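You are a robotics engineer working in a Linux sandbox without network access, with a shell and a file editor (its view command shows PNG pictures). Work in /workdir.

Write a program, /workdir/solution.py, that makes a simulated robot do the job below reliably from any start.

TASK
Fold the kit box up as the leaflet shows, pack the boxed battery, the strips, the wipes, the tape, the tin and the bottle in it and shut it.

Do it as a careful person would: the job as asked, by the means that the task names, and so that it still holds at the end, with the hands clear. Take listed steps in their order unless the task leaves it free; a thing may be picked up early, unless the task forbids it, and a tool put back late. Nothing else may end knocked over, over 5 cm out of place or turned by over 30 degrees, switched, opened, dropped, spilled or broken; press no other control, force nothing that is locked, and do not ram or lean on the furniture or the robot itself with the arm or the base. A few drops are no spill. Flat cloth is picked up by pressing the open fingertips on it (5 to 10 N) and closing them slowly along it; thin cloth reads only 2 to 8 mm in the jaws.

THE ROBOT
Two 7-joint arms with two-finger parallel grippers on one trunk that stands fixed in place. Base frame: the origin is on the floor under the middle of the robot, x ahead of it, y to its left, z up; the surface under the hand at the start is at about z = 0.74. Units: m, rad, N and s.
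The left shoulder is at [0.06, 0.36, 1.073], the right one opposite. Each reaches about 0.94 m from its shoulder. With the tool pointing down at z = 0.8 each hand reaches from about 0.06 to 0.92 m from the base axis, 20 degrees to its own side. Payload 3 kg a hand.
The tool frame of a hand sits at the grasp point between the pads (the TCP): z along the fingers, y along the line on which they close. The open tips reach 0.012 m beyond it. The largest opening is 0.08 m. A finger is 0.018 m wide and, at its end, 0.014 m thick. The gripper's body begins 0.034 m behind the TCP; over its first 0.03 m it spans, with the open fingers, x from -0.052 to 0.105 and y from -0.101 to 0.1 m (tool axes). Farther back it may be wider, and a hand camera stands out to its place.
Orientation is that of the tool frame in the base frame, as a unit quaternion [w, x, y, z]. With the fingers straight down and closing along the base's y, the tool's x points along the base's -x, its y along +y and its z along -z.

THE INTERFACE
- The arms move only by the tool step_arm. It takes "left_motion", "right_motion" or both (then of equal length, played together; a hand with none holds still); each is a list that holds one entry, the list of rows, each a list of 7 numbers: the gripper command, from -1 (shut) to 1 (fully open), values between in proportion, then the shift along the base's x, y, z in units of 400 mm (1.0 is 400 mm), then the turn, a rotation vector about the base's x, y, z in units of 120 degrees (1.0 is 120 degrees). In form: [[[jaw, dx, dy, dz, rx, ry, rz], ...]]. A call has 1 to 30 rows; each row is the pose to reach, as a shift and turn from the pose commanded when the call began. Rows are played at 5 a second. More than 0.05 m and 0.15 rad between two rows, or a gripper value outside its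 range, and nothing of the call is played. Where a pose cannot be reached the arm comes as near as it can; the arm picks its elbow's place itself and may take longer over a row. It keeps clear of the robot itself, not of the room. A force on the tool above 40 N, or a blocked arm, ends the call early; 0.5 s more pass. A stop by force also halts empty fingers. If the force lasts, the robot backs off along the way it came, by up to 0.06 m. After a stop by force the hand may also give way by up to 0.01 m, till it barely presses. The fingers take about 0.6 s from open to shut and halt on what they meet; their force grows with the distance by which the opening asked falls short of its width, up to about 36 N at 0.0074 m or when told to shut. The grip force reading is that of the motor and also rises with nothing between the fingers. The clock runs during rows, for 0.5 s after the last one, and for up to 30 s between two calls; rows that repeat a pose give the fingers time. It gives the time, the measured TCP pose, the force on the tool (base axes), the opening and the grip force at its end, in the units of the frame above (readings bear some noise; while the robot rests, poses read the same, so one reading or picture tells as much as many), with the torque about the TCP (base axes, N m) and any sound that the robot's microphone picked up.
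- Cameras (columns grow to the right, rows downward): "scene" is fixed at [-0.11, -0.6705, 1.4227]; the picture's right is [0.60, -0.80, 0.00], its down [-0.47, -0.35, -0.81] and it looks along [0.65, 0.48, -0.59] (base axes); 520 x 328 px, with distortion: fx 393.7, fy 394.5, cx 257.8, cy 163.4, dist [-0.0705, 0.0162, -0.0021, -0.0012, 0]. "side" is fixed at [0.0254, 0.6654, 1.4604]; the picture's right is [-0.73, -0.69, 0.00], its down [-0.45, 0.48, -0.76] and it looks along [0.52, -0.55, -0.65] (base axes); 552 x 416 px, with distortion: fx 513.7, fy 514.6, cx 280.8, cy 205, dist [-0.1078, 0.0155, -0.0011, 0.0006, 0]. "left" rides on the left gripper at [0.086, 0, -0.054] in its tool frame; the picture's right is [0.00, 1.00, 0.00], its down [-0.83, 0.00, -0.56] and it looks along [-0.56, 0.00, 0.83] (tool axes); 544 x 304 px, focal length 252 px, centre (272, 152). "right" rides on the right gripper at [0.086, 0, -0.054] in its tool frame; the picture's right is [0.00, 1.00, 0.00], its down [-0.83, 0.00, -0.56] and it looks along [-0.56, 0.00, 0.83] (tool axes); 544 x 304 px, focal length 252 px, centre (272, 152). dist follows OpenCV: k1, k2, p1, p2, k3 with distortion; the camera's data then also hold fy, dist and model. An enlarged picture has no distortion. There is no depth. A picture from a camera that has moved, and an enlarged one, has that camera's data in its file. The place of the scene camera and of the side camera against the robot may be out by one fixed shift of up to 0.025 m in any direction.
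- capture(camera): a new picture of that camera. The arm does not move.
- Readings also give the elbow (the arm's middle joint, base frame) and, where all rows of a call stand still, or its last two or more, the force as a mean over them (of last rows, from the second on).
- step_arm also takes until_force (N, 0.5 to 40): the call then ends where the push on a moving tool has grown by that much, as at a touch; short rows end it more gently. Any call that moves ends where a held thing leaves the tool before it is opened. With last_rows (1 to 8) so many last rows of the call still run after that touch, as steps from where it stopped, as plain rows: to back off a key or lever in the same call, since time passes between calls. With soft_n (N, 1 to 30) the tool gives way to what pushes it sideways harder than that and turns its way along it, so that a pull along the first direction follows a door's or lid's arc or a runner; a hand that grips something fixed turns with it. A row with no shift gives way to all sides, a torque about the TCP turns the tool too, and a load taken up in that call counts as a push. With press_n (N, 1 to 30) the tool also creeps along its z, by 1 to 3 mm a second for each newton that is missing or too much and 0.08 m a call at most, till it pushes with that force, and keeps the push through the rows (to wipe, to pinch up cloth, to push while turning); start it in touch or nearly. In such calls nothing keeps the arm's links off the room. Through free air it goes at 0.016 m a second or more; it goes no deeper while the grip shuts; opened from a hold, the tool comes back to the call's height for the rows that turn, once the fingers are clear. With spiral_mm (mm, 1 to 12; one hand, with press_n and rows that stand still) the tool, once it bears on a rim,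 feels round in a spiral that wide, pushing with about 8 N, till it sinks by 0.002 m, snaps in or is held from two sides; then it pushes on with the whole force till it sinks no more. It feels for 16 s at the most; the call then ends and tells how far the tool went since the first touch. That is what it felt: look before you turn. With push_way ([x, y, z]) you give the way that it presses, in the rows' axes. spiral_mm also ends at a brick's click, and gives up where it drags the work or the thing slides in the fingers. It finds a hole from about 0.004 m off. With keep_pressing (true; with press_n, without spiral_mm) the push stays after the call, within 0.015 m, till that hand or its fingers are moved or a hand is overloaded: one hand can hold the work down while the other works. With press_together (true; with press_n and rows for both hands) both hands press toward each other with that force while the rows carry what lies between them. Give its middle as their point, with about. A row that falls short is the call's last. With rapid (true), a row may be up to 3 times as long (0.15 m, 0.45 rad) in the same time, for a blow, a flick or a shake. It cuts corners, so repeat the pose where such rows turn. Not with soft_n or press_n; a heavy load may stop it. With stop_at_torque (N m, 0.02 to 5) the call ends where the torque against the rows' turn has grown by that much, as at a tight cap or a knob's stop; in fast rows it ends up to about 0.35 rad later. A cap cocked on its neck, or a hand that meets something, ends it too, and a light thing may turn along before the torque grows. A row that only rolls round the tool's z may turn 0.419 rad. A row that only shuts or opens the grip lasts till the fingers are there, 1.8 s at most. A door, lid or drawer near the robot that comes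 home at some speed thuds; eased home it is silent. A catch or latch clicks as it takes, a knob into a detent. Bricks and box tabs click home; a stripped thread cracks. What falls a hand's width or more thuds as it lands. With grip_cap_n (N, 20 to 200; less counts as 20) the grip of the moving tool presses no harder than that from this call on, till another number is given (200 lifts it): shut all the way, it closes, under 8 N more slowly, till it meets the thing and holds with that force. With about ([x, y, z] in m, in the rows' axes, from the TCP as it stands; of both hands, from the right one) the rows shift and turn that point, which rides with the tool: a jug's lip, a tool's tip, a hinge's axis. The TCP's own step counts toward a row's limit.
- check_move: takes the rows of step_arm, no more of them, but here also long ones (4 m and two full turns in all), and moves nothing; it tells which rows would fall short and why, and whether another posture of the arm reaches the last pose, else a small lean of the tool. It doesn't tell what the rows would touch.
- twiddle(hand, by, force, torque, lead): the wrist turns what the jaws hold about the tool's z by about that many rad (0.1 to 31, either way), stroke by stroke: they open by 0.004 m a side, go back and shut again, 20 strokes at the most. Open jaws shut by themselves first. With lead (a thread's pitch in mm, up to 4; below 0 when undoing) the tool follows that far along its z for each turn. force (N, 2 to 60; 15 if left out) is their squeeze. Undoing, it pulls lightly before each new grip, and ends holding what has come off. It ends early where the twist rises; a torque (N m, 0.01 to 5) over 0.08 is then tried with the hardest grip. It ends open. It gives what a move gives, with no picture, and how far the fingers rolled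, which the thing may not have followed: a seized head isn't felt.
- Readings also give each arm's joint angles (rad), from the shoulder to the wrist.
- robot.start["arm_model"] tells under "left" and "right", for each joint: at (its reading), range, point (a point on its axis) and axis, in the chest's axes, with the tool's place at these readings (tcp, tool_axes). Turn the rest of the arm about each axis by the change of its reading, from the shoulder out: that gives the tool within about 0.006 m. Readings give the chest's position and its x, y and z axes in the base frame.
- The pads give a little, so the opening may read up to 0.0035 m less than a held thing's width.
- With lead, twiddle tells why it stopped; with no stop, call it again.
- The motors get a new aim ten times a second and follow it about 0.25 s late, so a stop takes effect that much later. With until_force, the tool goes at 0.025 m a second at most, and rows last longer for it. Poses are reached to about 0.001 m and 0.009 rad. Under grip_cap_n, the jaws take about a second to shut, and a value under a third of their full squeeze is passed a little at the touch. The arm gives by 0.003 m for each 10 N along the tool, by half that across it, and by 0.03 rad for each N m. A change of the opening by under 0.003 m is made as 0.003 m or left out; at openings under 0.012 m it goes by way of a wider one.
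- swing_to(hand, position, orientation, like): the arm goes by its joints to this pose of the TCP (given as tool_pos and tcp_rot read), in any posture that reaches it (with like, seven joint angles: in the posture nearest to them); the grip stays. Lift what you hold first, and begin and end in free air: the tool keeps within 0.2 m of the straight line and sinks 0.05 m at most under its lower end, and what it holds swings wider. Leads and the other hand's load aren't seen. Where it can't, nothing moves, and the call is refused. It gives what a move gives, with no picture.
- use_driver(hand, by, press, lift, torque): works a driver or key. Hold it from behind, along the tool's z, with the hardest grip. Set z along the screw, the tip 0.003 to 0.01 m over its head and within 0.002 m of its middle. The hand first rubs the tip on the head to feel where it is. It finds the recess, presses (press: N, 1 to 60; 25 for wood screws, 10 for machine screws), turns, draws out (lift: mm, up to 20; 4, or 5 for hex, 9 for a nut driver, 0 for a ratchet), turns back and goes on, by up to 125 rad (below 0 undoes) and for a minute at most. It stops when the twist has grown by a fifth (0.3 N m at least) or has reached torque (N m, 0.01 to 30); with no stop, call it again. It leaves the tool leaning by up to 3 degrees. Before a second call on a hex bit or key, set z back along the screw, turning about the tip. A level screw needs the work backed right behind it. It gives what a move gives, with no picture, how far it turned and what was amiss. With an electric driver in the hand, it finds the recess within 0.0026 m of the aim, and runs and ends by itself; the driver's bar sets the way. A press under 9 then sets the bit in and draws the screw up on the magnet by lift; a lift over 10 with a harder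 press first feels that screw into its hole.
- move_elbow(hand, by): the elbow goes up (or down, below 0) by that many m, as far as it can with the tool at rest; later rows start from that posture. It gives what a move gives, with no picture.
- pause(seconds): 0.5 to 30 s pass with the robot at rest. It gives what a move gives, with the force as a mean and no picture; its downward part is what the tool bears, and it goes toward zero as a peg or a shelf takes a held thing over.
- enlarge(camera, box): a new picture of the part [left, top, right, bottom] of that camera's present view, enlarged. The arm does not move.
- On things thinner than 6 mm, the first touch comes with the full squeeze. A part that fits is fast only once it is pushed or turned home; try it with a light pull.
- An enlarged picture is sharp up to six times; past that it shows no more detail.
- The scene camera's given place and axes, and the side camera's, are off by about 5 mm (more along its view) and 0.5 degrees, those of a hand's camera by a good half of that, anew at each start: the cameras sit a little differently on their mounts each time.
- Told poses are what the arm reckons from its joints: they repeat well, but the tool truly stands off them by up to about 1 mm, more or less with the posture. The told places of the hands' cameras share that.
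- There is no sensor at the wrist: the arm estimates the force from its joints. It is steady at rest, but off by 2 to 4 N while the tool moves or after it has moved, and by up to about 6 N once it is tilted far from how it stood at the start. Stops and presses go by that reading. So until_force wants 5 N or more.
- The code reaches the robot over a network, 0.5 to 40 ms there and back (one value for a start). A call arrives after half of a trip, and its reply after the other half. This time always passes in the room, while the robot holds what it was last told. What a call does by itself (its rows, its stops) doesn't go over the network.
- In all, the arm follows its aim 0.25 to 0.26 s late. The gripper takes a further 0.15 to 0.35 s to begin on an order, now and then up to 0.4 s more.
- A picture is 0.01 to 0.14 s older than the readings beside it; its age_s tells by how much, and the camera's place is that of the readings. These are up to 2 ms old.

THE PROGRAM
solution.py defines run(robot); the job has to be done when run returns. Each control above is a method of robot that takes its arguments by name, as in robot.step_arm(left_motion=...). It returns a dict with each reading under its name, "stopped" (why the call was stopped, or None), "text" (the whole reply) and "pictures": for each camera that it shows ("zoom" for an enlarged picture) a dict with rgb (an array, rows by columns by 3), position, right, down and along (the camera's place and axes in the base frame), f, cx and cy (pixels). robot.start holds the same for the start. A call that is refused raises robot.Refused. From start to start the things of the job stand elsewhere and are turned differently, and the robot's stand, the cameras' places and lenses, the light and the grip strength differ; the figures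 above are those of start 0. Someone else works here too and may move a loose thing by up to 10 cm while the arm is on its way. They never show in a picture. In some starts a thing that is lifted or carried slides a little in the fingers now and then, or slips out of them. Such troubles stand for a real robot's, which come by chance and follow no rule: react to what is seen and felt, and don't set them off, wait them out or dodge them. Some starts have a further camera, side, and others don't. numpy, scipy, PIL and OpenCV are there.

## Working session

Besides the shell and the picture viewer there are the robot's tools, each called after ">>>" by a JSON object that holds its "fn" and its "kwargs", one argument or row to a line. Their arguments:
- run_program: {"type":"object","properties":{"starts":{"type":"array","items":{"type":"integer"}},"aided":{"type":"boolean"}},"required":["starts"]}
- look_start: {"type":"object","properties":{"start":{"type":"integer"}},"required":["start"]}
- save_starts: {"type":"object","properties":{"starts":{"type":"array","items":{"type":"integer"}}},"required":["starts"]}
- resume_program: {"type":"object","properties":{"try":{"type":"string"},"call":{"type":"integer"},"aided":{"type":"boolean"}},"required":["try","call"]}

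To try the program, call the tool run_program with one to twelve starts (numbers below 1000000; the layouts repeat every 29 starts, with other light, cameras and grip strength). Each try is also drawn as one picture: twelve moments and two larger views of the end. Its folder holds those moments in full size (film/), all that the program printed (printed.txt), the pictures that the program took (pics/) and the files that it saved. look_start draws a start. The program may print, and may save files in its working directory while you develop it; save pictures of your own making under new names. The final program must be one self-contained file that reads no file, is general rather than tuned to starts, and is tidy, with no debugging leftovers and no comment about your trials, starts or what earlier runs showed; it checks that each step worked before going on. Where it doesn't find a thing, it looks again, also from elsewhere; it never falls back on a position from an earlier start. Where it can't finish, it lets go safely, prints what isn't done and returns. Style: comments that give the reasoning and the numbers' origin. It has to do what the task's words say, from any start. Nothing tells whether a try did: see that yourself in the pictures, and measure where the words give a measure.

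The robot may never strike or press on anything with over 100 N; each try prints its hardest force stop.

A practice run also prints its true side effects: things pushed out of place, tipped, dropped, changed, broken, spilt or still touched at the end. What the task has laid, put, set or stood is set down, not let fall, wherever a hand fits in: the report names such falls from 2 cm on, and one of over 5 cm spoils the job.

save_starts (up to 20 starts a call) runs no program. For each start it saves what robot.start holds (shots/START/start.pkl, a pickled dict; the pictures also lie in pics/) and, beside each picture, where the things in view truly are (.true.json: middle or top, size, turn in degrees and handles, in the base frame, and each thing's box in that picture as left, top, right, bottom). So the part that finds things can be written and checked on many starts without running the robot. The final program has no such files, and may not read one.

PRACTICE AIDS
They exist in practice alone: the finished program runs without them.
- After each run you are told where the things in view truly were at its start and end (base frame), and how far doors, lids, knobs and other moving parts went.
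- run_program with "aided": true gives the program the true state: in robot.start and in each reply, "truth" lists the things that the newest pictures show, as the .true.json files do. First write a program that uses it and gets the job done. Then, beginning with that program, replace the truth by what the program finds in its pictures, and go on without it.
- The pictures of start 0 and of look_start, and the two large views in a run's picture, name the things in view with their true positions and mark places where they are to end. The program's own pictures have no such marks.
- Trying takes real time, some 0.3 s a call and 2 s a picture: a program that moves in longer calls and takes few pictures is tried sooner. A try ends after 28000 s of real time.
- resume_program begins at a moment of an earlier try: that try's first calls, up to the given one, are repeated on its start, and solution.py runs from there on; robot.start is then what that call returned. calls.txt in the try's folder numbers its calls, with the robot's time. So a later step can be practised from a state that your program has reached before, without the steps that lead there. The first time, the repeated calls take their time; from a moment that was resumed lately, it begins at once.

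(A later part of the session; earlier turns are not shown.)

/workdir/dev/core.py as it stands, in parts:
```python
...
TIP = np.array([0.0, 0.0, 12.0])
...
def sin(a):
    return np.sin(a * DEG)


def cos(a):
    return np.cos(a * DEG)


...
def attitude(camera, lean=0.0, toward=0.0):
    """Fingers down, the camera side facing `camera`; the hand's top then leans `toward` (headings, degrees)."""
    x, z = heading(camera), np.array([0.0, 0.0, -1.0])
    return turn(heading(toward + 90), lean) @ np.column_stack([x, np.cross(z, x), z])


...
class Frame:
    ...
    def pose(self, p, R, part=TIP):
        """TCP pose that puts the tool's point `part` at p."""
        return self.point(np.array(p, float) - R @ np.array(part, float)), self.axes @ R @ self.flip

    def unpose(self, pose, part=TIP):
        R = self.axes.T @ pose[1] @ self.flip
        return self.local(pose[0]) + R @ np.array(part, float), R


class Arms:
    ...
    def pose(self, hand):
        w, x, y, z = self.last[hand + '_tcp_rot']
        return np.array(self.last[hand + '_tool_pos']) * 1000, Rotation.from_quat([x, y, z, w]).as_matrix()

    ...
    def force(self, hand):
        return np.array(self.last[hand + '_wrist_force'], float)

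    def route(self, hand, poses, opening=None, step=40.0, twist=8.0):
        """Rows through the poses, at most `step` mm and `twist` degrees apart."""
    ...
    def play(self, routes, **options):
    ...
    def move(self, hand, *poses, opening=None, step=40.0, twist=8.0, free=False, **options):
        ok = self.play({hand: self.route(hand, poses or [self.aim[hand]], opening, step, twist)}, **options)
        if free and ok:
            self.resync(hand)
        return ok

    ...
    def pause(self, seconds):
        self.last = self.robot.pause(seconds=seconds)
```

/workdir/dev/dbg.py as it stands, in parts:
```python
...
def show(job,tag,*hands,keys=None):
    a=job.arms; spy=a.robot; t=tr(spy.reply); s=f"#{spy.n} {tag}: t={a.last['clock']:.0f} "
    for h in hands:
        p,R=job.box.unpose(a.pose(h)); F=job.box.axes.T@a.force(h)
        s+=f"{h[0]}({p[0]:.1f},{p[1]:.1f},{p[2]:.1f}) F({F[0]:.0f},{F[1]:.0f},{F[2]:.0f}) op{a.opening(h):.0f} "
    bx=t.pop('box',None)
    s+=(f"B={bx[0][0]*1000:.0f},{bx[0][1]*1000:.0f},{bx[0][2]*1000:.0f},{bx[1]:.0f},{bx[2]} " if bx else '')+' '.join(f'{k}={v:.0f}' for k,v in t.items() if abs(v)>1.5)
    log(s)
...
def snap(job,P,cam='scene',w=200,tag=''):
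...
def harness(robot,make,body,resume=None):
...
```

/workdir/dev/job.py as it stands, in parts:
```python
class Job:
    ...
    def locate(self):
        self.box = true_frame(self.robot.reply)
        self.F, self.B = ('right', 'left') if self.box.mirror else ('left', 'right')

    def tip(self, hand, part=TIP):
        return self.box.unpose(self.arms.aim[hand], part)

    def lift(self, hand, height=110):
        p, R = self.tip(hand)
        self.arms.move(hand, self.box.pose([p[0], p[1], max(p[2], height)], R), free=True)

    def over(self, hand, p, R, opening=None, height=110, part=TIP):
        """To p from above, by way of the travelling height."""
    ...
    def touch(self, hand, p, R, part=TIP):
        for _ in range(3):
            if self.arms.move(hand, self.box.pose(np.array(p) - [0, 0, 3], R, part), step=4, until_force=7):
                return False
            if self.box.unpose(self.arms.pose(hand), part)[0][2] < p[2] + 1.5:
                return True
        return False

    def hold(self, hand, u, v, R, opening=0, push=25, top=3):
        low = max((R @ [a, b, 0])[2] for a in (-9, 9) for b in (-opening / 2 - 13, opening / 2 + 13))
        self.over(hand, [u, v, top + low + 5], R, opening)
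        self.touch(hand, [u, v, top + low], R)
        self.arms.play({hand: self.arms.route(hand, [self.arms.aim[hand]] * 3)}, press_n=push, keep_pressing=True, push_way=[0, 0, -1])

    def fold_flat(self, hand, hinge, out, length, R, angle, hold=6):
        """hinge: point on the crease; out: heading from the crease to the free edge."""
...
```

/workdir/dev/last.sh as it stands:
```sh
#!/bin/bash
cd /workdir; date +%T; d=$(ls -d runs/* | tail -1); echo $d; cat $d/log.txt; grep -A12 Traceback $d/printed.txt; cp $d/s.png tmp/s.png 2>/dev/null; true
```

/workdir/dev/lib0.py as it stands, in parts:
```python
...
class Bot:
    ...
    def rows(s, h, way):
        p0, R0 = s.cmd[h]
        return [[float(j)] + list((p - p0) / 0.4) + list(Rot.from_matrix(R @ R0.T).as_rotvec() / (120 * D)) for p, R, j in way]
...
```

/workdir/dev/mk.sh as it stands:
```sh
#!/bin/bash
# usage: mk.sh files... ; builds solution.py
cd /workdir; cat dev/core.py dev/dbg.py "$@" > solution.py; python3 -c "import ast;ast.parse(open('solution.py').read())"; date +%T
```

```bash
cd /workdir; dev/last.sh
```

```text
19:32:07
runs/018_start16
   #5 STOP touch
#7 dragged: t=8 r(58.2,27.8,3.3) F(-8,3,9) op80 B=581,16,741,180,0 
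#13 held: t=14 r(-0.6,54.7,3.5) F(8,5,23) op0 B=580,16,741,180,0 
   #16 STOP touch
#17 down: t=21 l(172.1,-64.8,0.3) F(1,-2,3) op0 B=580,17,741,180,0 
#18 preload: t=24 l(168.2,-64.9,0.7) F(13,-2,6) op0 B=581,17,741,180,0 
#19 lifted: t=29 l(156.9,-67.0,25.9) F(12,-6,0) op0 B=584,17,741,179,0 Rs=30
#19 shift [101.47636049 -65.           0.        ]: t=29 B=584,17,741,179,0 Rs=30
#21 again: t=32 l(167.3,-64.7,1.6) F(-1,0,1) op0 B=584,17,741,179,0 Rs=10
#22 60: t=36 l(146.3,-64.4,32.0) F(5,1,-3) op0 B=585,17,741,179,0 Rs=50
#23 folded: t=38 l(87.3,-63.5,28.1) F(8,0,7) op0 B=585,17,741,179,0 RFe=-3 Rs=137 RBe=-3
#25 released: t=46 l(138.1,-64.4,37.0) F(-1,-1,0) op0 B=585,17,741,179,0 Rs=80
   #28 STOP touch
#29 down: t=52 l(-173.0,-64.6,0.5) F(-2,-2,1) op0 B=585,17,741,179,0 Rs=80
#30 preload: t=54 l(-168.0,-65.7,2.4) F(-11,-1,-1) op0 B=584,17,741,179,0 Ls=2 Rs=80
#31 lifted: t=60 l(-156.0,-67.5,28.8) F(-11,-3,1) op0 B=583,17,741,180,0 Ls=36 Rs=80
#31 shift [-100.55036225  -65.            0.        ]: t=60 B=583,17,741,180,0 Ls=36 Rs=80
#33 again: t=62 l(-166.0,-64.5,1.9) F(-1,1,2) op0 B=583,17,741,180,0 Ls=10 Rs=80
#34 60: t=66 l(-147.6,-64.6,32.3) F(-6,1,-2) op0 B=583,17,741,180,0 Ls=52 Rs=80
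#35 folded: t=68 l(-88.9,-63.9,30.8) F(-5,1,6) op0 B=583,17,741,180,0 Ls=135 Rs=80
#37 released: t=76 l(-138.6,-65.4,37.2) F(0,-1,-0) op0 B=583,18,741,180,0 Ls=80 Rs=80
#38 sides: t=76 l(-138.6,-65.4,37.2) F(0,-1,-0) op0 r(1.0,54.3,3.7) F(3,2,26) op0 B=583,18,741,180,0 Ls=80 Rs=80
   #43 STOP touch
#46 held lid: t=86 l(-6.5,-199.7,110.1) F(0,1,-1) op0 r(0.9,215.5,3.2) F(8,1,24) op0 B=582,17,741,180,0 
#49 pinched: t=94 l(109.4,-123.2,32.8) F(-1,-0,2) op3 B=582,17,742,180,0 
#51 ear: t=98 l(88.6,-54.2,34.4) F(-1,-8,2) op3 B=582,17,742,180,0 RFe=147 Rs=85
#55 ear released: t=110 l(74.7,-85.7,84.3) F(-1,0,-0) op30 B=582,17,741,180,0 RFe=87 Rs=80
#58 pinched: t=117 l(-108.6,-123.3,32.6) F(-1,-0,2) op3 B=582,17,742,180,0 
#60 ear: t=122 l(-89.3,-53.5,34.4) F(3,-6,4) op3 B=582,17,741,180,0 LFe=148 Ls=85
#64 ear released: t=133 l(-73.6,-85.8,83.2) F(-1,-0,1) op30 B=582,17,741,180,0 LFe=87 Ls=80
   #67 STOP touch
#69 held front: t=139 l(-0.1,-170.2,3.5) F(12,-4,24) op0 r(-0.5,215.0,3.5) F(4,2,25) op0 B=582,17,742,180,0 RFe=87 LFe=87
#72 pinched: t=147 r(108.3,124.2,32.6) F(-0,2,-1) op3 B=582,17,742,180,0 RFe=87 LFe=87
#74 ear: t=152 r(88.4,52.3,34.0) F(-2,-4,-1) op3 B=582,17,742,180,0 RBe=148 Rs=85 RFe=87 LFe=87
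#78 ear released: t=163 r(74.5,86.6,83.6) F(-2,1,-2) op30 B=582,17,742,180,0 RBe=87 Rs=81 RFe=87 LFe=87
#81 pinched: t=170 r(-109.4,124.3,32.5) F(-1,0,2) op3 B=582,17,742,180,0 LFe=87 RFe=87
#83 ear: t=175 r(-89.5,52.5,34.5) F(1,-2,0) op3 B=583,17,741,180,0 LBe=148 Ls=85 LFe=87 RFe=87
#87 ear released: t=186 r(-74.6,86.1,83.9) F(-1,1,-2) op30 B=583,17,742,180,0 LBe=87 Ls=80 LFe=87 RFe=87
#88 ears: t=186 l(-0.5,-169.6,3.6) F(7,-1,22) op0 r(-73.6,86.1,83.9) F(-1,1,-2) op30 B=583,17,742,180,0 LBe=87 Ls=80 LFe=87 RFe=87
#89 ears: t=186 l(-0.5,-169.6,3.6) F(7,-1,22) op0 r(-73.6,86.1,83.9) F(-1,1,-2) op30 B=583,17,742,180,0 LBe=87 Ls=80 LFe=87 RFe=87
```

```bash
cd /workdir
cat >> dev/job.py <<'E'

    def raise_front(self, hand):
        arms, at, R = self.arms, self.box.pose, attitude(-90)
        part = TIP + [-9, 0, 0]
        way = self.box.way([0, 1, 0])
        self.over(hand, [0, -201, 5], R, 0, part=part)
        self.touch(hand, [0, -201, 0], R, part)
        arms.move(hand, at(self.tip(hand, part)[0] + [0, 3, 0], R, part))
        arms.play({hand: arms.route(hand, [arms.aim[hand]] * 8)}, press_n=11, push_way=way)
        show(self, 'preload', hand)
        for rise in ((1, 2, 3, 4, 5, 6, 8, 10), (2, 4, 6, 8, 10, 12, 14, 16, 18, 20)):
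            p = self.tip(hand, part)[0]
            arms.play({hand: arms.route(hand, [at(p + [0, 0, h], R, part) for h in rise])}, press_n=11, push_way=way)
            show(self, 'lifted', hand)
        snap(self, [0, -140, 20], 'side', 150, 'lift')
E
cat > dev/x.py <<'E'
def body(j):
    F,B=j.F,j.B
    j.over(F,[0,-200,110],attitude(-90))
    j.hold(B,0,20,attitude(0,10,90))
    snap(j,[0,-140,20],'side',150); j.locate(); show(j,'held',F,B)
    j.raise_front(F)
def run(robot): harness(robot,Job,body,('018_start16',89))
E
dev/mk.sh dev/job.py dev/x.py
```

```text
19:33:14
```

>>> {"fn": "resume_program", "kwargs": {
  "try": "runs/018_start16",
  "call": 89,
  "aided": true
}}

```text
start 16: the program ran to its end; ended at 208 s after 15 calls; force stops 0; side effects: kitbox is still touched; kitbox inner is still touched; picture: runs/019_start16/film.png
truly, at the start (base frame, m): kit box middle [0.593, 0.012, 0.741], turned 180.0 degrees; boxed battery middle [0.48, 0.324, 0.748], turned 20.0 degrees; kit box inside top [0.593, 0.011, 0.743], turned 180.0 degrees; strips middle [0.586, -0.398, 0.748], turned 163.0 degrees; wipes middle [0.604, 0.345, 0.749], turned -67.0 degrees; tape middle [0.477, -0.376, 0.75], turned -120.0 degrees; tin middle [0.77, 0.323, 0.749], turned 167.0 degrees; bottle middle [0.746, -0.332, 0.749], turned 89.0 degrees; kit box lid flap middle [0.591, -0.315, 0.741], turned to 0.0 degrees (shut 90.0, open 0.0); kit box lid middle [0.592, -0.211, 0.741], turned to 0.0 degrees (shut 90.0, open 0.0); kit box left lid wing middle [0.713, -0.215, 0.741], turned to 0.0 degrees (shut 90.0, open 0.0); kit box right lid wing middle [0.47, -0.213, 0.741], turned to 0.0 degrees (shut 90.0, open 0.0); kit box back wall middle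 [0.592, -0.102, 0.741], turned to -0.0 degrees (shut 90.0, open 0.0); kit box inner wall middle [0.594, 0.183, 0.741], turned to -0.0 degrees (shut 90.0, open 0.0); kit box left back ear middle [0.724, -0.102, 0.741], turned to 0.0 degrees (shut 90.0, open 0.0); kit box right back ear middle [0.461, -0.101, 0.741], turned to 0.0 degrees (shut 90.0, open 0.0)
truly, at the end (base frame, m): kit box middle [0.583, 0.017, 0.741], turned 180.0 degrees; boxed battery middle [0.48, 0.324, 0.748], turned 20.0 degrees; kit box inside top [0.583, 0.015, 0.743], turned 180.0 degrees; strips middle [0.586, -0.398, 0.748], turned 163.0 degrees; wipes middle [0.604, 0.345, 0.749], turned -67.0 degrees; tape middle [0.477, -0.376, 0.75], turned -120.0 degrees; tin middle [0.77, 0.323, 0.749], turned 167.0 degrees; bottle middle [0.746, -0.332, 0.749], turned 89.0 degrees; kit box inner wall middle [0.583, 0.184, 0.762], turned to 7.0 degrees (shut 90.0, open 0.0); kit box wall top middle [0.583, 0.159, 0.751], turned to 7.9 degrees (shut 90.0, open 0.0); kit box front wall middle [0.583, 0.131, 0.746], turned to 9.5 degrees (shut 90.0, open 0.0); kit box back wall middle [0.583, -0.097, 0.741], turned to 0.1 degrees (shut 90.0, open 0.0); kit box left back ear middle [0.666, -0.07, 0.771], turned to 87.1 degrees (shut 90.0, open 0.0); kit box right back ear middle [0.5, -0.07, 0.771], turned to 87.0 degrees (shut 90.0, open 0.0); kit box left side middle [0.694, 0.017, 0.766], turned to 79.6 degrees (shut 90.0, open 0.0); kit box right side middle [0.472, 0.017, 0.766], turned to 80.6 degrees (shut 90.0, open 0.0)
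truly, parts that move: kit box lid flap turns from 90 (shut) to 0 (open) degrees: 0 at the start, 0 to 0.1 on the way, 0.1 at the end; kit box lid turns from 90 (shut) to 0 (open) degrees: 0 at the start, -0.2 to 0.1 on the way, 0 at the end; kit box left lid wing turns from 90 (shut) to 0 (open) degrees: 0 at the start, 0 to 0.1 on the way, 0.1 at the end; kit box right lid wing turns from 90 (shut) to 0 (open) degrees: 0 at the start, 0 to 0.2 on the way, 0.2 at the end; kit box back wall turns from 90 (shut) to 0 (open) degrees: -0 at the start, -0.1 to 0.2 on the way, 0.1 at the end; kit box inner wall turns from 90 (shut) to 0 (open) degrees: -0 at the start, -0 to 7 on the way, 7 at the end; kit box left back ear turns from 90 (shut) to 0 (open) degrees: 0 at the start, -2.7 to 148.3 on the way, 87.1 at the end; kit box right back ear turns from 90 (shut) to 0 (open) degrees: 0 at the start, -5.9 to 148.2 on the way, 87 at the end
```

```bash
cd /workdir; dev/last.sh
```

```text
19:39:56
runs/019_start16
#96 held: t=197 l(0.8,-200.2,109.6) F(-0,0,-2) op0 r(0.4,19.0,3.6) F(8,6,25) op0 B=583,17,741,180,0 RBe=87 LBe=87 Rs=81 Ls=80
   #99 STOP touch
#101 preload: t=203 l(0.8,-202.6,0.4) F(-2,-11,1) op0 B=583,17,741,180,0 LBe=87 RBe=87 Ls=80 Rs=81
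#102 lifted: t=205 l(0.8,-202.2,10.2) F(-1,-9,-1) op0 B=583,17,741,180,0 top=2 front=4 LBe=87 RBe=87 Ls=80 Rs=81
#103 lifted: t=208 l(0.6,-197.7,30.5) F(1,-10,1) op0 B=583,17,741,180,0 inner=7 top=8 front=10 LBe=87 RBe=87 Ls=80 Rs=81
```

```bash
cd /workdir; python3 - <<'E'
s=open('dev/job.py').read()
s=s[:s.index('    def raise_front')]
s+='''
    def raise_front(self, hand):
        arms, at, R = self.arms, self.box.pose, attitude(-90)
        part = TIP + [-9, 0, 0]
        way = self.box.way([0, 1, 0])
        self.over(hand, [0, -201, 5], R, 0, part=part)
        self.touch(hand, [0, -201, 0], R, part)
        arms.move(hand, at(self.tip(hand, part)[0] + [0, 3, 0], R, part))
        arms.play({hand: arms.route(hand, [arms.aim[hand]] * 8)}, press_n=11, push_way=way)
        show(self, 'preload', hand)
        p = self.tip(hand, part)[0]
        arms.play({hand: arms.route(hand, [at(p + [0, h * h / 190, h], R, part) for h in [1, 2, 3, 4, 5, 6] + list(range(8, 48, 2))])}, press_n=11, push_way=way)
        show(self, 'lifted', hand)
        q = self.box.unpose(arms.pose(hand), part)[0]
        arms.move(hand, at(q + [0, -4, 8], R, part), at([0, -206, q[2] + 8], R, part), step=10, free=True)
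        arms.move(hand, at([0, -204, 2], R, part), step=15)
        show(self, 'again', hand)
        arms.play({hand: arms.route(hand, [arms.aim[hand]] * 8)}, press_n=7, push_way=way)
        show(self, 'engaged', hand)
        p = self.tip(hand, part)[0]
        arms.play({hand: arms.route(hand, [at(p + [0, h * h / 130 + h * 0.1, h], R, part) for h in range(3, 62, 3)])}, press_n=7, push_way=way)
        show(self, 'up', hand)
        arms.move(hand, at([0, -135, 75], R, part), at([0, -110, 83], R, part), at([0, -85, 86], R, part), step=8)
        show(self, 'upright', hand)
        arms.move(hand, at([0, -70, 83], R, part), step=8)
        show(self, 'upright', hand)
        snap(self, [0, -100, 50], 'scene', 150, 'lift')
        arms.pause(6)
        arms.move(hand, at([0, -85, 86], R, part), at([0, -110, 83], R, part), at([0, -150, 80], R, part), step=15, free=True)
        show(self, 'released', hand)

    def roll(self, hand):
        arms, at = self.arms, self.box.pose

        def state(front, slope, r, lean, opening, corner):
            top = (front + slope) / 2
            way = lambda a: np.array([0, -cos(a), sin(a)])
            p = np.array([0, -89, 1.5]) + 50 * way(front) + 7 * way(top) + r * way(slope) + 1.5 * way(slope - 90)
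            return at(p, attitude(0, lean, -90), TIP + [0, -(opening / 2 + corner), 0]) + (opening,)
        sign = np.sign((attitude(0).T @ [0, 1, 0])[1])
        assert sign < 0
        start = self.box.unpose(state(45, 75, 36, 0, 50, 13)[:2])
        self.over(hand, start[0] + [0, -15, 0], start[1], 50, height=120)
        for s in ((60, 90, 36, 0), (75, 115, 36, 5), (80, 140, 36, 12), (82, 160, 36, 18), (84, 178, 36, 20)):
            arms.move(hand, state(*s, 50, 13), step=10)
            show(self, f'roll {s}', hand)
        snap(self, [0, -100, 50], 'scene', 150, 'roll')
        for s in ((88, 200, 27, 15, 39), (90, 220, 27, 10, 31), (90, 240, 27, 5, 23), (90, 255, 27, 0, 17), (90, 270, 27, 0, 10)):
            arms.move(hand, state(*s, 0), step=5)
            show(self, f'roll {s}', hand)
        snap(self, [0, -100, 50], 'scene', 150, 'roll')
        arms.move(hand, opening=0, grip_cap_n=200)
        show(self, 'squeezed', hand)
        arms.move(hand, opening=30)
        show(self, 'open', hand)
        self.lift(hand)
        show(self, 'away', hand)
'''
open('dev/job.py','w').write(s)
E
cat > dev/x.py <<'E'
def body(j):
    F,B=j.F,j.B
    j.over(F,[0,-200,110],attitude(-90))
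    j.hold(B,0,45,attitude(0,10,90))
    snap(j,[0,-140,20],'side',150); j.locate(); show(j,'held',F,B)
    j.raise_front(F)
    j.hold(B,0,215,attitude(0,10,90))
    snap(j,[0,-100,50],'scene',150); j.locate(); show(j,'held',F,B)
    j.roll(F)
    snap(j,[0,-100,50],'scene',150); show(j,'end',F,B)
def run(robot): harness(robot,Job,body,('018_start16',89))
E
dev/mk.sh dev/job.py dev/x.py
```

```text
19:40:27
```

>>> {"fn": "resume_program", "kwargs": {
  "try": "runs/018_start16",
  "call": 89,
  "aided": true
}}

```text
start 16: the program ran to its end; ended at 255 s after 45 calls; force stops 1, the hardest at 40 N; side effects: kitbox lid is still touched; picture: runs/020_start16/film.png
truly, at the start (base frame, m): kit box middle [0.593, 0.012, 0.741], turned 180.0 degrees; boxed battery middle [0.48, 0.324, 0.748], turned 20.0 degrees; kit box inside top [0.593, 0.011, 0.743], turned 180.0 degrees; strips middle [0.586, -0.398, 0.748], turned 163.0 degrees; wipes middle [0.604, 0.345, 0.749], turned -67.0 degrees; tape middle [0.477, -0.376, 0.75], turned -120.0 degrees; tin middle [0.77, 0.323, 0.749], turned 167.0 degrees; bottle middle [0.746, -0.332, 0.749], turned 89.0 degrees; kit box lid flap middle [0.591, -0.315, 0.741], turned to 0.0 degrees (shut 90.0, open 0.0); kit box lid middle [0.592, -0.211, 0.741], turned to 0.0 degrees (shut 90.0, open 0.0); kit box left lid wing middle [0.713, -0.215, 0.741], turned to 0.0 degrees (shut 90.0, open 0.0); kit box right lid wing middle [0.47, -0.213, 0.741], turned to 0.0 degrees (shut 90.0, open 0.0); kit box back wall middle [0.592, -0.102, 0.741], turned to -0.0 degrees (shut 90.0, open 0.0); kit box inner wall middle [0.594, 0.183, 0.741], turned to -0.0 degrees (shut 90.0, open 0.0); kit box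 left back ear middle [0.724, -0.102, 0.741], turned to 0.0 degrees (shut 90.0, open 0.0); kit box right back ear middle [0.461, -0.101, 0.741], turned to 0.0 degrees (shut 90.0, open 0.0)
truly, at the end (base frame, m): kit box middle [0.584, 0.011, 0.742], turned -180.0 degrees; boxed battery middle [0.48, 0.324, 0.748], turned 20.0 degrees; kit box inside top [0.584, 0.009, 0.743], turned -180.0 degrees; wipes middle [0.604, 0.345, 0.749], turned -67.0 degrees; tape middle [0.477, -0.376, 0.75], turned -120.0 degrees; tin middle [0.77, 0.323, 0.749], turned 167.0 degrees; bottle middle [0.746, -0.332, 0.749], turned 89.0 degrees; kit box lid middle [0.584, -0.212, 0.741], turned to 0.0 degrees (shut 90.0, open 0.0); kit box back wall middle [0.584, -0.103, 0.741], turned to -0.1 degrees (shut 90.0, open 0.0); kit box lid flap middle [0.584, -0.317, 0.741], turned to 0.1 degrees (shut 90.0, open 0.0); kit box right front ear middle [0.502, 0.099, 0.771], turned to 86.5 degrees (shut 90.0, open 0.0); kit box left front ear middle [0.666, 0.099, 0.771], turned to 86.7 degrees (shut 90.0, open 0.0); kit box left lid wing middle [0.705, -0.215, 0.742], turned to 0.2 degrees (shut 90.0, open 0.0); kit box front wall middle [0.584, 0.125, 0.742], turned to 0.4 degrees (shut 90.0, open 0.0); kit box right lid wing middle [0.462, -0.216, 0.742], turned to 0.2 degrees (shut 90.0, open 0.0); kit box wall top middle [0.584, 0.154, 0.742], turned to -0.4 degrees (shut 90.0, open 0.0)
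truly, parts that move: kit box lid flap turns from 90 (shut) to 0 (open) degrees: 0 at the start, 0 to 0.1 on the way, 0.1 at the end; kit box lid turns from 90 (shut) to 0 (open) degrees: 0 at the start, 0 to 0 on the way, 0 at the end; kit box left lid wing turns from 90 (shut) to 0 (open) degrees: 0 at the start, 0 to 0.2 on the way, 0.2 at the end; kit box right lid wing turns from 90 (shut) to 0 (open) degrees: 0 at the start, 0 to 0.2 on the way, 0.2 at the end; kit box back wall turns from 90 (shut) to 0 (open) degrees: -0 at the start, -0.1 to 0.2 on the way, -0.1 at the end; kit box inner wall turns from 90 (shut) to 0 (open) degrees: -0 at the start, -0.4 to 0.3 on the way, -0.4 at the end; kit box left back ear turns from 90 (shut) to 0 (open) degrees: 0 at the start, 0 to 87.1 on the way, 86.9 at the end; kit box right back ear turns from 90 (shut) to 0 (open) degrees: 0 at the start, 0 to 87 on the way, 86.9 at the end
```

```bash
cd /workdir; dev/last.sh
```

```text
19:43:11
runs/020_start16
#96 held: t=197 l(-0.2,-199.3,110.5) F(0,0,-1) op0 r(0.1,43.9,3.6) F(7,6,24) op0 B=583,17,741,180,0 LBe=87 RBe=87 Ls=80 Rs=81 LFe=87
   #99 STOP stopped in row 2 (left hand): the force on the tool passed its limit at 40 N (the readings are from after the stop); the commanded pose is now the measured one
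#101 preload: t=203 l(0.2,-200.7,0.5) F(1,-9,1) op0 B=583,15,741,180,0 LBe=87 RBe=87 Ls=80 Rs=81 RFe=87
#102 lifted: t=209 l(-0.3,-181.1,46.5) F(0,0,0) op0 B=584,11,741,180,0 LBe=87 RBe=87 Ls=80 Rs=81 RFe=86
#104 again: t=212 l(-0.1,-212.8,1.6) F(-1,-2,0) op0 B=584,11,741,-180,0 LBe=87 RBe=87 Ls=80 Rs=81 LFe=87
#105 engaged: t=214 l(0.2,-201.0,1.8) F(0,-2,0) op0 B=584,11,741,-180,0 LBe=87 RBe=87 Ls=80 Rs=81 RFe=86
#106 up: t=218 l(-0.7,-150.3,61.6) F(0,-2,0) op0 B=584,11,741,-180,0 LBe=87 RBe=87 RFe=86 LFe=87 Ls=80
#107 upright: t=221 l(0.1,-94.5,85.7) F(-1,-1,-1) op0 B=584,11,741,-180,0 LBe=87 RBe=87 RFe=86 LFe=87 Ls=80
#108 upright: t=222 l(-1.6,-83.4,85.9) F(2,-13,8) op0 B=584,11,741,180,0 LBe=87 RBe=87 LFe=87 RFe=86 Ls=80 Rs=80
#111 released: t=230 l(-0.1,-159.1,80.2) F(0,0,0) op0 B=584,11,741,-180,0 LBe=87 RBe=87 Ls=80 Rs=80 RFe=86
   #114 STOP touch
#116 held: t=237 l(0.2,-165.6,80.1) F(-1,-1,-0) op0 r(-0.5,208.2,3.5) F(6,2,23) op0 B=583,11,741,-180,0 RFe=86
#119 roll (60, 90, 36, 0): t=243 l(-0.9,-155.9,87.3) F(0,-1,0) op50 B=584,11,741,-180,0 LFe=87
#120 roll (75, 115, 36, 5): t=244 l(-0.5,-126.6,86.3) F(-0,-3,1) op50 B=584,11,741,-180,0 RFe=86 LFe=87
#121 roll (80, 140, 36, 12): t=245 l(-0.5,-106.9,73.6) F(-2,-1,1) op50 B=584,11,741,-180,0 RFe=86 LFe=87
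#122 roll (82, 160, 36, 18): t=246 l(-0.2,-95.9,58.6) F(-2,-1,0) op50 B=584,11,741,-180,0 RFe=86 LFe=87
#123 roll (84, 178, 36, 20): t=247 l(-0.4,-90.3,46.1) F(-1,-2,1) op50 B=584,11,741,-180,0 RFe=86 LFe=87
#125 roll (88, 200, 27, 15, 39): t=248 l(-0.9,-79.2,42.2) F(-0,-1,1) op39 B=584,11,741,-180,0 LFe=87 RFe=86
#126 roll (90, 220, 27, 10, 31): t=249 l(-0.9,-77.2,35.3) F(-0,-1,1) op31 B=584,11,742,-180,0 LFe=87 RFe=86
#127 roll (90, 240, 27, 5, 23): t=250 l(-0.9,-79.6,28.9) F(-0,-1,1) op23 B=584,11,742,-180,0 RFe=86 LFe=87
#128 roll (90, 255, 27, 0, 17): t=251 l(-0.6,-82.9,26.8) F(-0,-1,0) op19 B=584,11,741,-180,0 RFe=86 LFe=87
#129 roll (90, 270, 27, 0, 10): t=252 l(-0.6,-86.3,24.6) F(-1,1,1) op10 B=584,11,741,-180,0 RFe=86 LFe=87
#131 squeezed: t=253 l(-0.2,-86.3,25.0) F(0,2,0) op0 B=584,11,741,-180,0 RFe=86 LFe=87
#132 open: t=254 l(-0.5,-85.9,24.7) F(-1,0,-0) op30 B=584,11,741,-180,0 RFe=86 LFe=87
#133 away: t=255 l(-0.1,-85.9,109.9) F(-0,-0,0) op30 B=584,11,742,-180,0 RFe=86 LFe=87
#134 end: t=255 l(-0.1,-85.9,109.9) F(-0,-0,0) op30 r(-0.9,208.3,3.2) F(4,2,24) op0 B=584,11,742,-180,0 RFe=86 LFe=87
```

```bash
cd /workdir
python3 - <<'E'
s=open('dev/job.py').read()
s=s[:s.index('    def raise_front')]
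s=s.replace("R, part), step=4, until_force=7)","R, part), step=1.2, until_force=7)")
s=s.replace("[0, 0, 3], R, part), step=1.2","[0, 0, 2.5], R, part), step=1.2")
s+='''
    def raise_front(self, hand):
        arms, at, R = self.arms, self.box.pose, attitude(0)
        part = TIP + [0, -13, 0]
        way = self.box.way([0, 1, 0])
        self.over(hand, [0, -201, 4], R, 0, part=part)
        self.touch(hand, [0, -201, 0], R, part)
        arms.move(hand, at(self.tip(hand, part)[0] + [0, 3, 0], R, part))
        arms.play({hand: arms.route(hand, [arms.aim[hand]] * 8)}, press_n=11, push_way=way)
        show(self, 'preload', hand)
        p = self.tip(hand, part)[0]
        arms.play({hand: arms.route(hand, [at(p + [0, h * h / 190, h], R, part) for h in [1, 2, 3, 4, 5, 6] + list(range(8, 48, 2)) + [46] * 4])}, press_n=11, push_way=way)
        show(self, 'lifted', hand)
        q = self.box.unpose(arms.pose(hand), part)[0]
        arms.move(hand, at(q + [0, -4, 8], R, part), at([0, -206, q[2] + 8], R, part), step=10, free=True)
        arms.move(hand, at([0, -204, 3], R, part), step=15)
        show(self, 'again', hand)

    def roll(self, hand):
        arms, at, R = self.arms, self.box.pose, attitude(0)
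        part = TIP + [0, -13, 0]
        way = self.box.way([0, 1, 0])
        arms.play({hand: arms.route(hand, [arms.aim[hand]] * 8)}, press_n=7, push_way=way)
        show(self, 'engaged', hand)
        p = self.tip(hand, part)[0]
        arms.play({hand: arms.route(hand, [at(p + [0, h * h / 130 + h * 0.2, h], R, part) for h in range(3, 56, 3)])}, press_n=7, push_way=way)
        show(self, 'up', hand)

        def state(front, slope, r, lean, opening, corner):
            top = (front + slope) / 2
            way = lambda a: np.array([0, -cos(a), sin(a)])
            p = np.array([0, -89, 1.5]) + 50 * way(front) + 7 * way(top) + r * way(slope) + 1.5 * way(slope - 90)
            return at(p, attitude(0, lean, -90), TIP + [0, -(opening / 2 + corner), 0]) + (opening,)
        for s in ((45, 75, 35, 0, 0), (60, 90, 35, 0, 0), (75, 115, 35, 5, 25), (80, 140, 35, 12, 50), (82, 160, 35, 18, 50), (84, 178, 35, 20, 50)):
            arms.move(hand, state(*s, 13), step=6)
            show(self, f'roll {s}', hand)
        snap(self, [0, -100, 50], 'scene', 150, 'roll')
        for s in ((88, 200, 27, 15, 39), (90, 220, 27, 10, 31), (90, 240, 27, 5, 23), (90, 255, 27, 0, 17), (90, 270, 27, 0, 10)):
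            arms.move(hand, state(*s, 0), step=5)
            show(self, f'roll {s}', hand)
        snap(self, [0, -100, 50], 'scene', 150, 'roll')
        arms.move(hand, opening=0, grip_cap_n=200)
        show(self, 'squeezed', hand)
        arms.move(hand, opening=30)
        show(self, 'open', hand)
        self.lift(hand)
        show(self, 'away', hand)
'''
open('dev/job.py','w').write(s)
E
cat > dev/x.py <<'E'
def body(j):
    F,B=j.F,j.B
    j.over(F,[0,-210,110],attitude(0))
    j.hold(B,0,20,attitude(0,10,90))
    snap(j,[0,-140,20],'side',150); j.locate(); show(j,'held',F,B)
    j.raise_front(F)
    j.hold(B,0,215,attitude(0,10,90))
    snap(j,[0,-140,20],'scene',100); j.locate(); show(j,'held',F,B)
    j.roll(F)
    snap(j,[0,-100,50],'scene',150); show(j,'end',F,B)
def run(robot): harness(robot,Job,body,('018_start16',89))
E
dev/mk.sh dev/job.py dev/x.py
```

```text
19:43:56
```

>>> {"fn": "resume_program", "kwargs": {
  "try": "runs/018_start16",
  "call": 89,
  "aided": true
}}

```text
start 16: the program ran to its end; ended at 242 s after 39 calls; force stops 1, the hardest at 40 N; side effects: kitbox lid is still touched; picture: runs/021_start16/film.png
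truly, at the start (base frame, m): kit box middle [0.593, 0.012, 0.741], turned 180.0 degrees; boxed battery middle [0.48, 0.324, 0.748], turned 20.0 degrees; kit box inside top [0.593, 0.011, 0.743], turned 180.0 degrees; strips middle [0.586, -0.398, 0.748], turned 163.0 degrees; wipes middle [0.604, 0.345, 0.749], turned -67.0 degrees; tape middle [0.477, -0.376, 0.75], turned -120.0 degrees; tin middle [0.77, 0.323, 0.749], turned 167.0 degrees; bottle middle [0.746, -0.332, 0.749], turned 89.0 degrees; kit box lid flap middle [0.591, -0.315, 0.741], turned to 0.0 degrees (shut 90.0, open 0.0); kit box lid middle [0.592, -0.211, 0.741], turned to 0.0 degrees (shut 90.0, open 0.0); kit box left lid wing middle [0.713, -0.215, 0.741], turned to 0.0 degrees (shut 90.0, open 0.0); kit box right lid wing middle [0.47, -0.213, 0.741], turned to 0.0 degrees (shut 90.0, open 0.0); kit box back wall middle [0.592, -0.102, 0.741], turned to -0.0 degrees (shut 90.0, open 0.0); kit box inner wall middle [0.594, 0.183, 0.741], turned to -0.0 degrees (shut 90.0, open 0.0); kit box left back ear middle [0.724, -0.102, 0.741], turned to 0.0 degrees (shut 90.0, open 0.0); kit box right back ear middle [0.461, -0.101, 0.741], turned to 0.0 degrees (shut 90.0, open 0.0)
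truly, at the end (base frame, m): kit box middle [0.583, -0.002, 0.742], turned -180.0 degrees; boxed battery middle [0.48, 0.324, 0.748], turned 20.0 degrees; kit box inside top [0.583, -0.004, 0.743], turned -180.0 degrees; wipes middle [0.604, 0.345, 0.749], turned -67.0 degrees; tape middle [0.477, -0.376, 0.75], turned -120.0 degrees; tin middle [0.77, 0.323, 0.749], turned 167.0 degrees; bottle middle [0.746, -0.332, 0.749], turned 89.0 degrees; kit box lid middle [0.584, -0.225, 0.741], turned to 0.1 degrees (shut 90.0, open 0.0); kit box back wall middle [0.584, -0.116, 0.741], turned to -0.1 degrees (shut 90.0, open 0.0); kit box right front ear middle [0.501, 0.086, 0.771], turned to 86.3 degrees (shut 90.0, open 0.0); kit box left front ear middle [0.665, 0.086, 0.771], turned to 86.5 degrees (shut 90.0, open 0.0); kit box front wall middle [0.583, 0.112, 0.742], turned to 0.5 degrees (shut 90.0, open 0.0); kit box right lid wing middle [0.463, -0.229, 0.742], turned to 0.2 degrees (shut 90.0, open 0.0); kit box left lid wing middle [0.706, -0.228, 0.742], turned to 0.2 degrees (shut 90.0, open 0.0); kit box lid flap middle [0.584, -0.33, 0.741], turned to 0.1 degrees (shut 90.0, open 0.0); kit box wall top middle [0.583, 0.141, 0.742], turned to -0.5 degrees (shut 90.0, open 0.0)
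truly, parts that move: kit box lid flap turns from 90 (shut) to 0 (open) degrees: 0 at the start, 0 to 0.1 on the way, 0.1 at the end; kit box lid turns from 90 (shut) to 0 (open) degrees: 0 at the start, 0 to 0.1 on the way, 0.1 at the end; kit box left lid wing turns from 90 (shut) to 0 (open) degrees: 0 at the start, 0 to 0.2 on the way, 0.2 at the end; kit box right lid wing turns from 90 (shut) to 0 (open) degrees: 0 at the start, 0 to 0.2 on the way, 0.2 at the end; kit box back wall turns from 90 (shut) to 0 (open) degrees: -0 at the start, -0.1 to 0.1 on the way, -0.1 at the end; kit box inner wall turns from 90 (shut) to 0 (open) degrees: -0 at the start, -0.5 to 11.4 on the way, -0.5 at the end; kit box left back ear turns from 90 (shut) to 0 (open) degrees: 0 at the start, 0 to 87.1 on the way, 86.6 at the end; kit box right back ear turns from 90 (shut) to 0 (open) degrees: 0 at the start, 0 to 87 on the way, 86.5 at the end
```

```bash
cd /workdir; dev/last.sh
```

```text
19:46:06
runs/021_start16
#96 held: t=196 l(0.3,-209.6,110.6) F(-1,0,1) op0 r(0.9,19.0,3.6) F(8,6,25) op0 B=583,17,741,180,0 RBe=87 LBe=87 Rs=81 Ls=80 RFe=87 LFe=87
   #99 STOP stopped in row 6 (left hand): the force on the tool passed its limit at 40 N (the readings are from after the stop); the commanded pose is now the measured one
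#101 preload: t=203 l(-0.0,-203.1,0.5) F(-1,-7,0) op0 B=583,12,741,-180,0 LBe=87 RBe=87 Ls=80 Rs=81 LFe=87
#102 lifted: t=210 l(-0.1,-175.9,46.3) F(-2,-11,1) op0 B=583,-2,741,-180,0 inner=11 top=12 front=14 Ls=80 Rs=80 RBe=86 LBe=87 LFe=86
#104 again: t=212 l(0.3,-217.3,2.8) F(-0,-0,1) op0 B=583,-2,741,-180,0 Rs=80 Ls=80 RBe=86 LBe=87 RFe=86
#109 held: t=219 l(0.1,-236.5,2.9) F(-0,1,-0) op0 r(0.1,195.8,3.4) F(7,3,25) op0 B=583,-2,741,-180,0 RBe=86
#110 engaged: t=221 l(-0.7,-223.7,3.4) F(-0,-0,-0) op0 B=583,-2,741,-180,0 RBe=86
#111 up: t=225 l(0.1,-174.3,57.0) F(-1,-1,-0) op0 B=583,-2,742,-180,0 RFe=86 LFe=86
#112 roll (45, 75, 35, 0, 0): t=227 l(-0.0,-151.3,76.1) F(1,-2,-1) op0 B=583,-2,741,-180,0 RFe=86 LFe=86
#113 roll (60, 90, 35, 0, 0): t=228 l(0.4,-130.6,86.5) F(1,0,-0) op0 B=583,-2,742,-180,0 RFe=86 LFe=86
#114 roll (75, 115, 35, 5, 25): t=229 l(-0.3,-112.9,86.9) F(-0,-1,0) op25 B=583,-2,742,-180,0 LFe=86 RFe=86
#115 roll (80, 140, 35, 12, 50): t=230 l(0.2,-106.5,73.6) F(-0,-3,2) op50 B=583,-2,742,-180,0 RFe=86 LFe=86
#116 roll (82, 160, 35, 18, 50): t=232 l(-0.2,-95.9,58.3) F(-0,-2,-0) op50 B=583,-2,742,-180,0 RFe=86 LFe=86
#117 roll (84, 178, 35, 20, 50): t=233 l(-0.1,-90.9,46.0) F(-1,-0,0) op50 B=583,-2,742,-180,0 RFe=86 LFe=86
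#119 roll (88, 200, 27, 15, 39): t=234 l(0.2,-78.1,42.5) F(-2,-1,0) op39 B=583,-2,741,-180,0 RFe=86 LFe=86
#120 roll (90, 220, 27, 10, 31): t=235 l(-0.7,-76.6,35.8) F(-1,-1,1) op31 B=583,-2,742,-180,0 LFe=86 RFe=86
#121 roll (90, 240, 27, 5, 23): t=236 l(0.2,-78.8,30.1) F(-0,-0,0) op23 B=583,-2,741,-180,0 RFe=86 LFe=86
#122 roll (90, 255, 27, 0, 17): t=237 l(0.1,-82.5,26.7) F(0,-0,1) op19 B=583,-2,741,-180,0 RFe=86 LFe=86
#123 roll (90, 270, 27, 0, 10): t=238 l(0.3,-85.2,24.1) F(0,0,0) op9 B=583,-2,742,-180,0 RFe=86 LFe=86
#125 squeezed: t=239 l(-0.2,-85.7,24.5) F(0,-0,0) op0 B=583,-2,741,-180,0 RFe=86 LFe=86
#126 open: t=240 l(-0.0,-86.0,24.7) F(1,-0,-0) op30 B=583,-2,741,-180,0 RFe=86 LFe=86
#127 away: t=242 l(0.9,-85.5,110.3) F(0,0,-1) op30 B=583,-2,742,-180,0 RFe=86 LFe=86
#128 end: t=242 l(0.9,-85.5,110.3) F(0,0,-1) op30 r(-0.4,195.5,3.6) F(4,2,24) op0 B=583,-2,742,-180,0 RFe=86 LFe=86
```

```bash
cd /workdir
python3 - <<'E'
s=open('dev/job.py').read()
a=s.index('    def raise_front'); b=s.index('        def state(')
s=s[:a]+'''    def bear(self, hand, push=25):
        self.arms.play({hand: self.arms.route(hand, [self.arms.aim[hand]] * 3)}, press_n=push, keep_pressing=True, push_way=[0, 0, -1])

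    def raise_wall(self, hand, holder, sv, edge, angle=68):
        arms, at, R = self.arms, self.box.pose, attitude(90 * sv)
        part = TIP + 13 * np.round(R.T @ [-1, 0, 0])
        way, r = self.box.way([-1, 0, 0]), 38
        spot = np.array([edge + 6, sv * (89 + r), 0])
        self.over(hand, spot + [0, 0, 4], R, 0, part=part)
        self.touch(hand, spot, R, part)
        if arms.force(holder)[2] < 15:
            self.bear(holder)
        arms.move(hand, at(self.tip(hand, part)[0] - [3, 0, 0], R, part))
        arms.play({hand: arms.route(hand, [arms.aim[hand]] * 8)}, press_n=14, push_way=way)
        show(self, 'preload', hand)
        p = self.tip(hand, part)[0]
        arc = lambda a: at(p + [0, -sv * r * (1 - cos(a)), r * sin(a)], R, part)
        arms.play({hand: arms.route(hand, [arc(a) for a in list(np.arange(1.5, 12, 1.5)) + list(np.arange(12, 36, 3))])}, press_n=14, push_way=way)
        show(self, 'lifted', hand)
        p[0] = self.tip(hand, part)[0][0]
        arms.play({hand: arms.route(hand, [arc(a) for a in list(np.linspace(36, angle, 10)) + [angle] * 20])}, press_n=14, push_way=way)
        show(self, 'lifted', hand)
        p[0] = self.tip(hand, part)[0][0]
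        arms.move(hand, *[arc(a) for a in (angle - 10, angle - 20, angle - 30)])
        p[0] += 15
        arms.move(hand, arc(angle - 30), free=True)
        show(self, 'released', hand)

    def roll(self, hand):
        arms, at = self.arms, self.box.pose

'''+s[b:]
s=s.replace("""        for s in ((45, 75, 35, 0, 0), (60, 90, 35, 0, 0),""","""        p, R = self.box.unpose(state(36, 36, 48.5, 0, 0, 13)[:2])
        self.over(hand, p + [0, -20, -12], R, 0)
        arms.move(hand, at(p + [0, 3, -12], R), step=6)
        show(self, 'engaged', hand)
        for s in ((46, 60, 35, 0, 0), (53, 75, 35, 0, 0), (60, 90, 35, 0, 0),""")
s=s.replace("""        self.arms.play({hand: self.arms.route(hand, [self.arms.aim[hand]] * 3)}, press_n=push, keep_pressing=True, push_way=[0, 0, -1])

    def fold_flat""","""        self.bear(hand, push)

    def fold_flat""")
open('dev/job.py','w').write(s)
E
cat > dev/x.py <<'E'
def body(j):
    F,B=j.F,j.B
    j.over(F,[120,-130,110],attitude(-90))
    j.hold(B,0,55,attitude(0,10,90))
    snap(j,[0,-140,20],'side',150); j.locate(); show(j,'held',F,B)
    j.raise_wall(F,B,-1,107)
    j.hold(B,0,215,attitude(0,10,90))
    snap(j,[0,-140,20],'scene',100); j.locate(); show(j,'held',F,B)
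    j.roll(F)
    snap(j,[0,-100,50],'scene',150); show(j,'end',F,B)
def run(robot): harness(robot,Job,body,('018_start16',89))
E
dev/mk.sh dev/job.py dev/x.py
```

```text
19:47:31
```

>>> {"fn": "resume_program", "kwargs": {
  "try": "runs/018_start16",
  "call": 89,
  "aided": true
}}

```text
start 16: the program ran to its end; ended at 243 s after 42 calls; force stops 2, the hardest at 40 N; side effects: kitbox lid is still touched; picture: runs/022_start16/film.png
truly, at the start (base frame, m): kit box middle [0.593, 0.012, 0.741], turned 180.0 degrees; boxed battery middle [0.48, 0.324, 0.748], turned 20.0 degrees; kit box inside top [0.593, 0.011, 0.743], turned 180.0 degrees; strips middle [0.586, -0.398, 0.748], turned 163.0 degrees; wipes middle [0.604, 0.345, 0.749], turned -67.0 degrees; tape middle [0.477, -0.376, 0.75], turned -120.0 degrees; tin middle [0.77, 0.323, 0.749], turned 167.0 degrees; bottle middle [0.746, -0.332, 0.749], turned 89.0 degrees; kit box lid flap middle [0.591, -0.315, 0.741], turned to 0.0 degrees (shut 90.0, open 0.0); kit box lid middle [0.592, -0.211, 0.741], turned to 0.0 degrees (shut 90.0, open 0.0); kit box left lid wing middle [0.713, -0.215, 0.741], turned to 0.0 degrees (shut 90.0, open 0.0); kit box right lid wing middle [0.47, -0.213, 0.741], turned to 0.0 degrees (shut 90.0, open 0.0); kit box back wall middle [0.592, -0.102, 0.741], turned to -0.0 degrees (shut 90.0, open 0.0); kit box inner wall middle [0.594, 0.183, 0.741], turned to -0.0 degrees (shut 90.0, open 0.0); kit box left back ear middle [0.724, -0.102, 0.741], turned to 0.0 degrees (shut 90.0, open 0.0); kit box right back ear middle [0.461, -0.101, 0.741], turned to 0.0 degrees (shut 90.0, open 0.0)
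truly, at the end (base frame, m): kit box middle [0.586, 0.017, 0.742], turned 179.0 degrees; boxed battery middle [0.48, 0.324, 0.748], turned 20.0 degrees; kit box inside top [0.586, 0.015, 0.743], turned 179.0 degrees; wipes middle [0.604, 0.345, 0.749], turned -67.0 degrees; tape middle [0.477, -0.376, 0.75], turned -120.0 degrees; tin middle [0.77, 0.323, 0.749], turned 167.0 degrees; bottle middle [0.746, -0.332, 0.749], turned 89.0 degrees; kit box lid middle [0.582, -0.206, 0.741], turned to 0.0 degrees (shut 90.0, open 0.0); kit box back wall middle [0.584, -0.097, 0.741], turned to -0.0 degrees (shut 90.0, open 0.0); kit box lid flap middle [0.581, -0.311, 0.741], turned to 0.1 degrees (shut 90.0, open 0.0); kit box left lid wing middle [0.704, -0.211, 0.741], turned to 0.1 degrees (shut 90.0, open 0.0); kit box right front ear middle [0.505, 0.106, 0.771], turned to 86.5 degrees (shut 90.0, open 0.0); kit box left front ear middle [0.669, 0.103, 0.771], turned to 86.8 degrees (shut 90.0, open 0.0); kit box front wall middle [0.587, 0.131, 0.742], turned to 0.0 degrees (shut 90.0, open 0.0); kit box right lid wing middle [0.461, -0.208, 0.742], turned to 0.2 degrees (shut 90.0, open 0.0); kit box wall top middle [0.588, 0.16, 0.742], turned to -0.1 degrees (shut 90.0, open 0.0)
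truly, parts that move: kit box lid flap turns from 90 (shut) to 0 (open) degrees: 0 at the start, 0 to 0.1 on the way, 0.1 at the end; kit box lid turns from 90 (shut) to 0 (open) degrees: 0 at the start, -0.1 to 0 on the way, 0 at the end; kit box left lid wing turns from 90 (shut) to 0 (open) degrees: 0 at the start, 0 to 0.1 on the way, 0.1 at the end; kit box right lid wing turns from 90 (shut) to 0 (open) degrees: 0 at the start, 0 to 0.2 on the way, 0.2 at the end; kit box back wall turns from 90 (shut) to 0 (open) degrees: -0 at the start, -0 to 0.2 on the way, -0 at the end; kit box inner wall turns from 90 (shut) to 0 (open) degrees: -0 at the start, -0 to 0.3 on the way, 0.3 at the end; kit box left back ear turns from 90 (shut) to 0 (open) degrees: 0 at the start, 0 to 87.1 on the way, 87 at the end; kit box right back ear turns from 90 (shut) to 0 (open) degrees: 0 at the start, 0 to 87 on the way, 87 at the end
```

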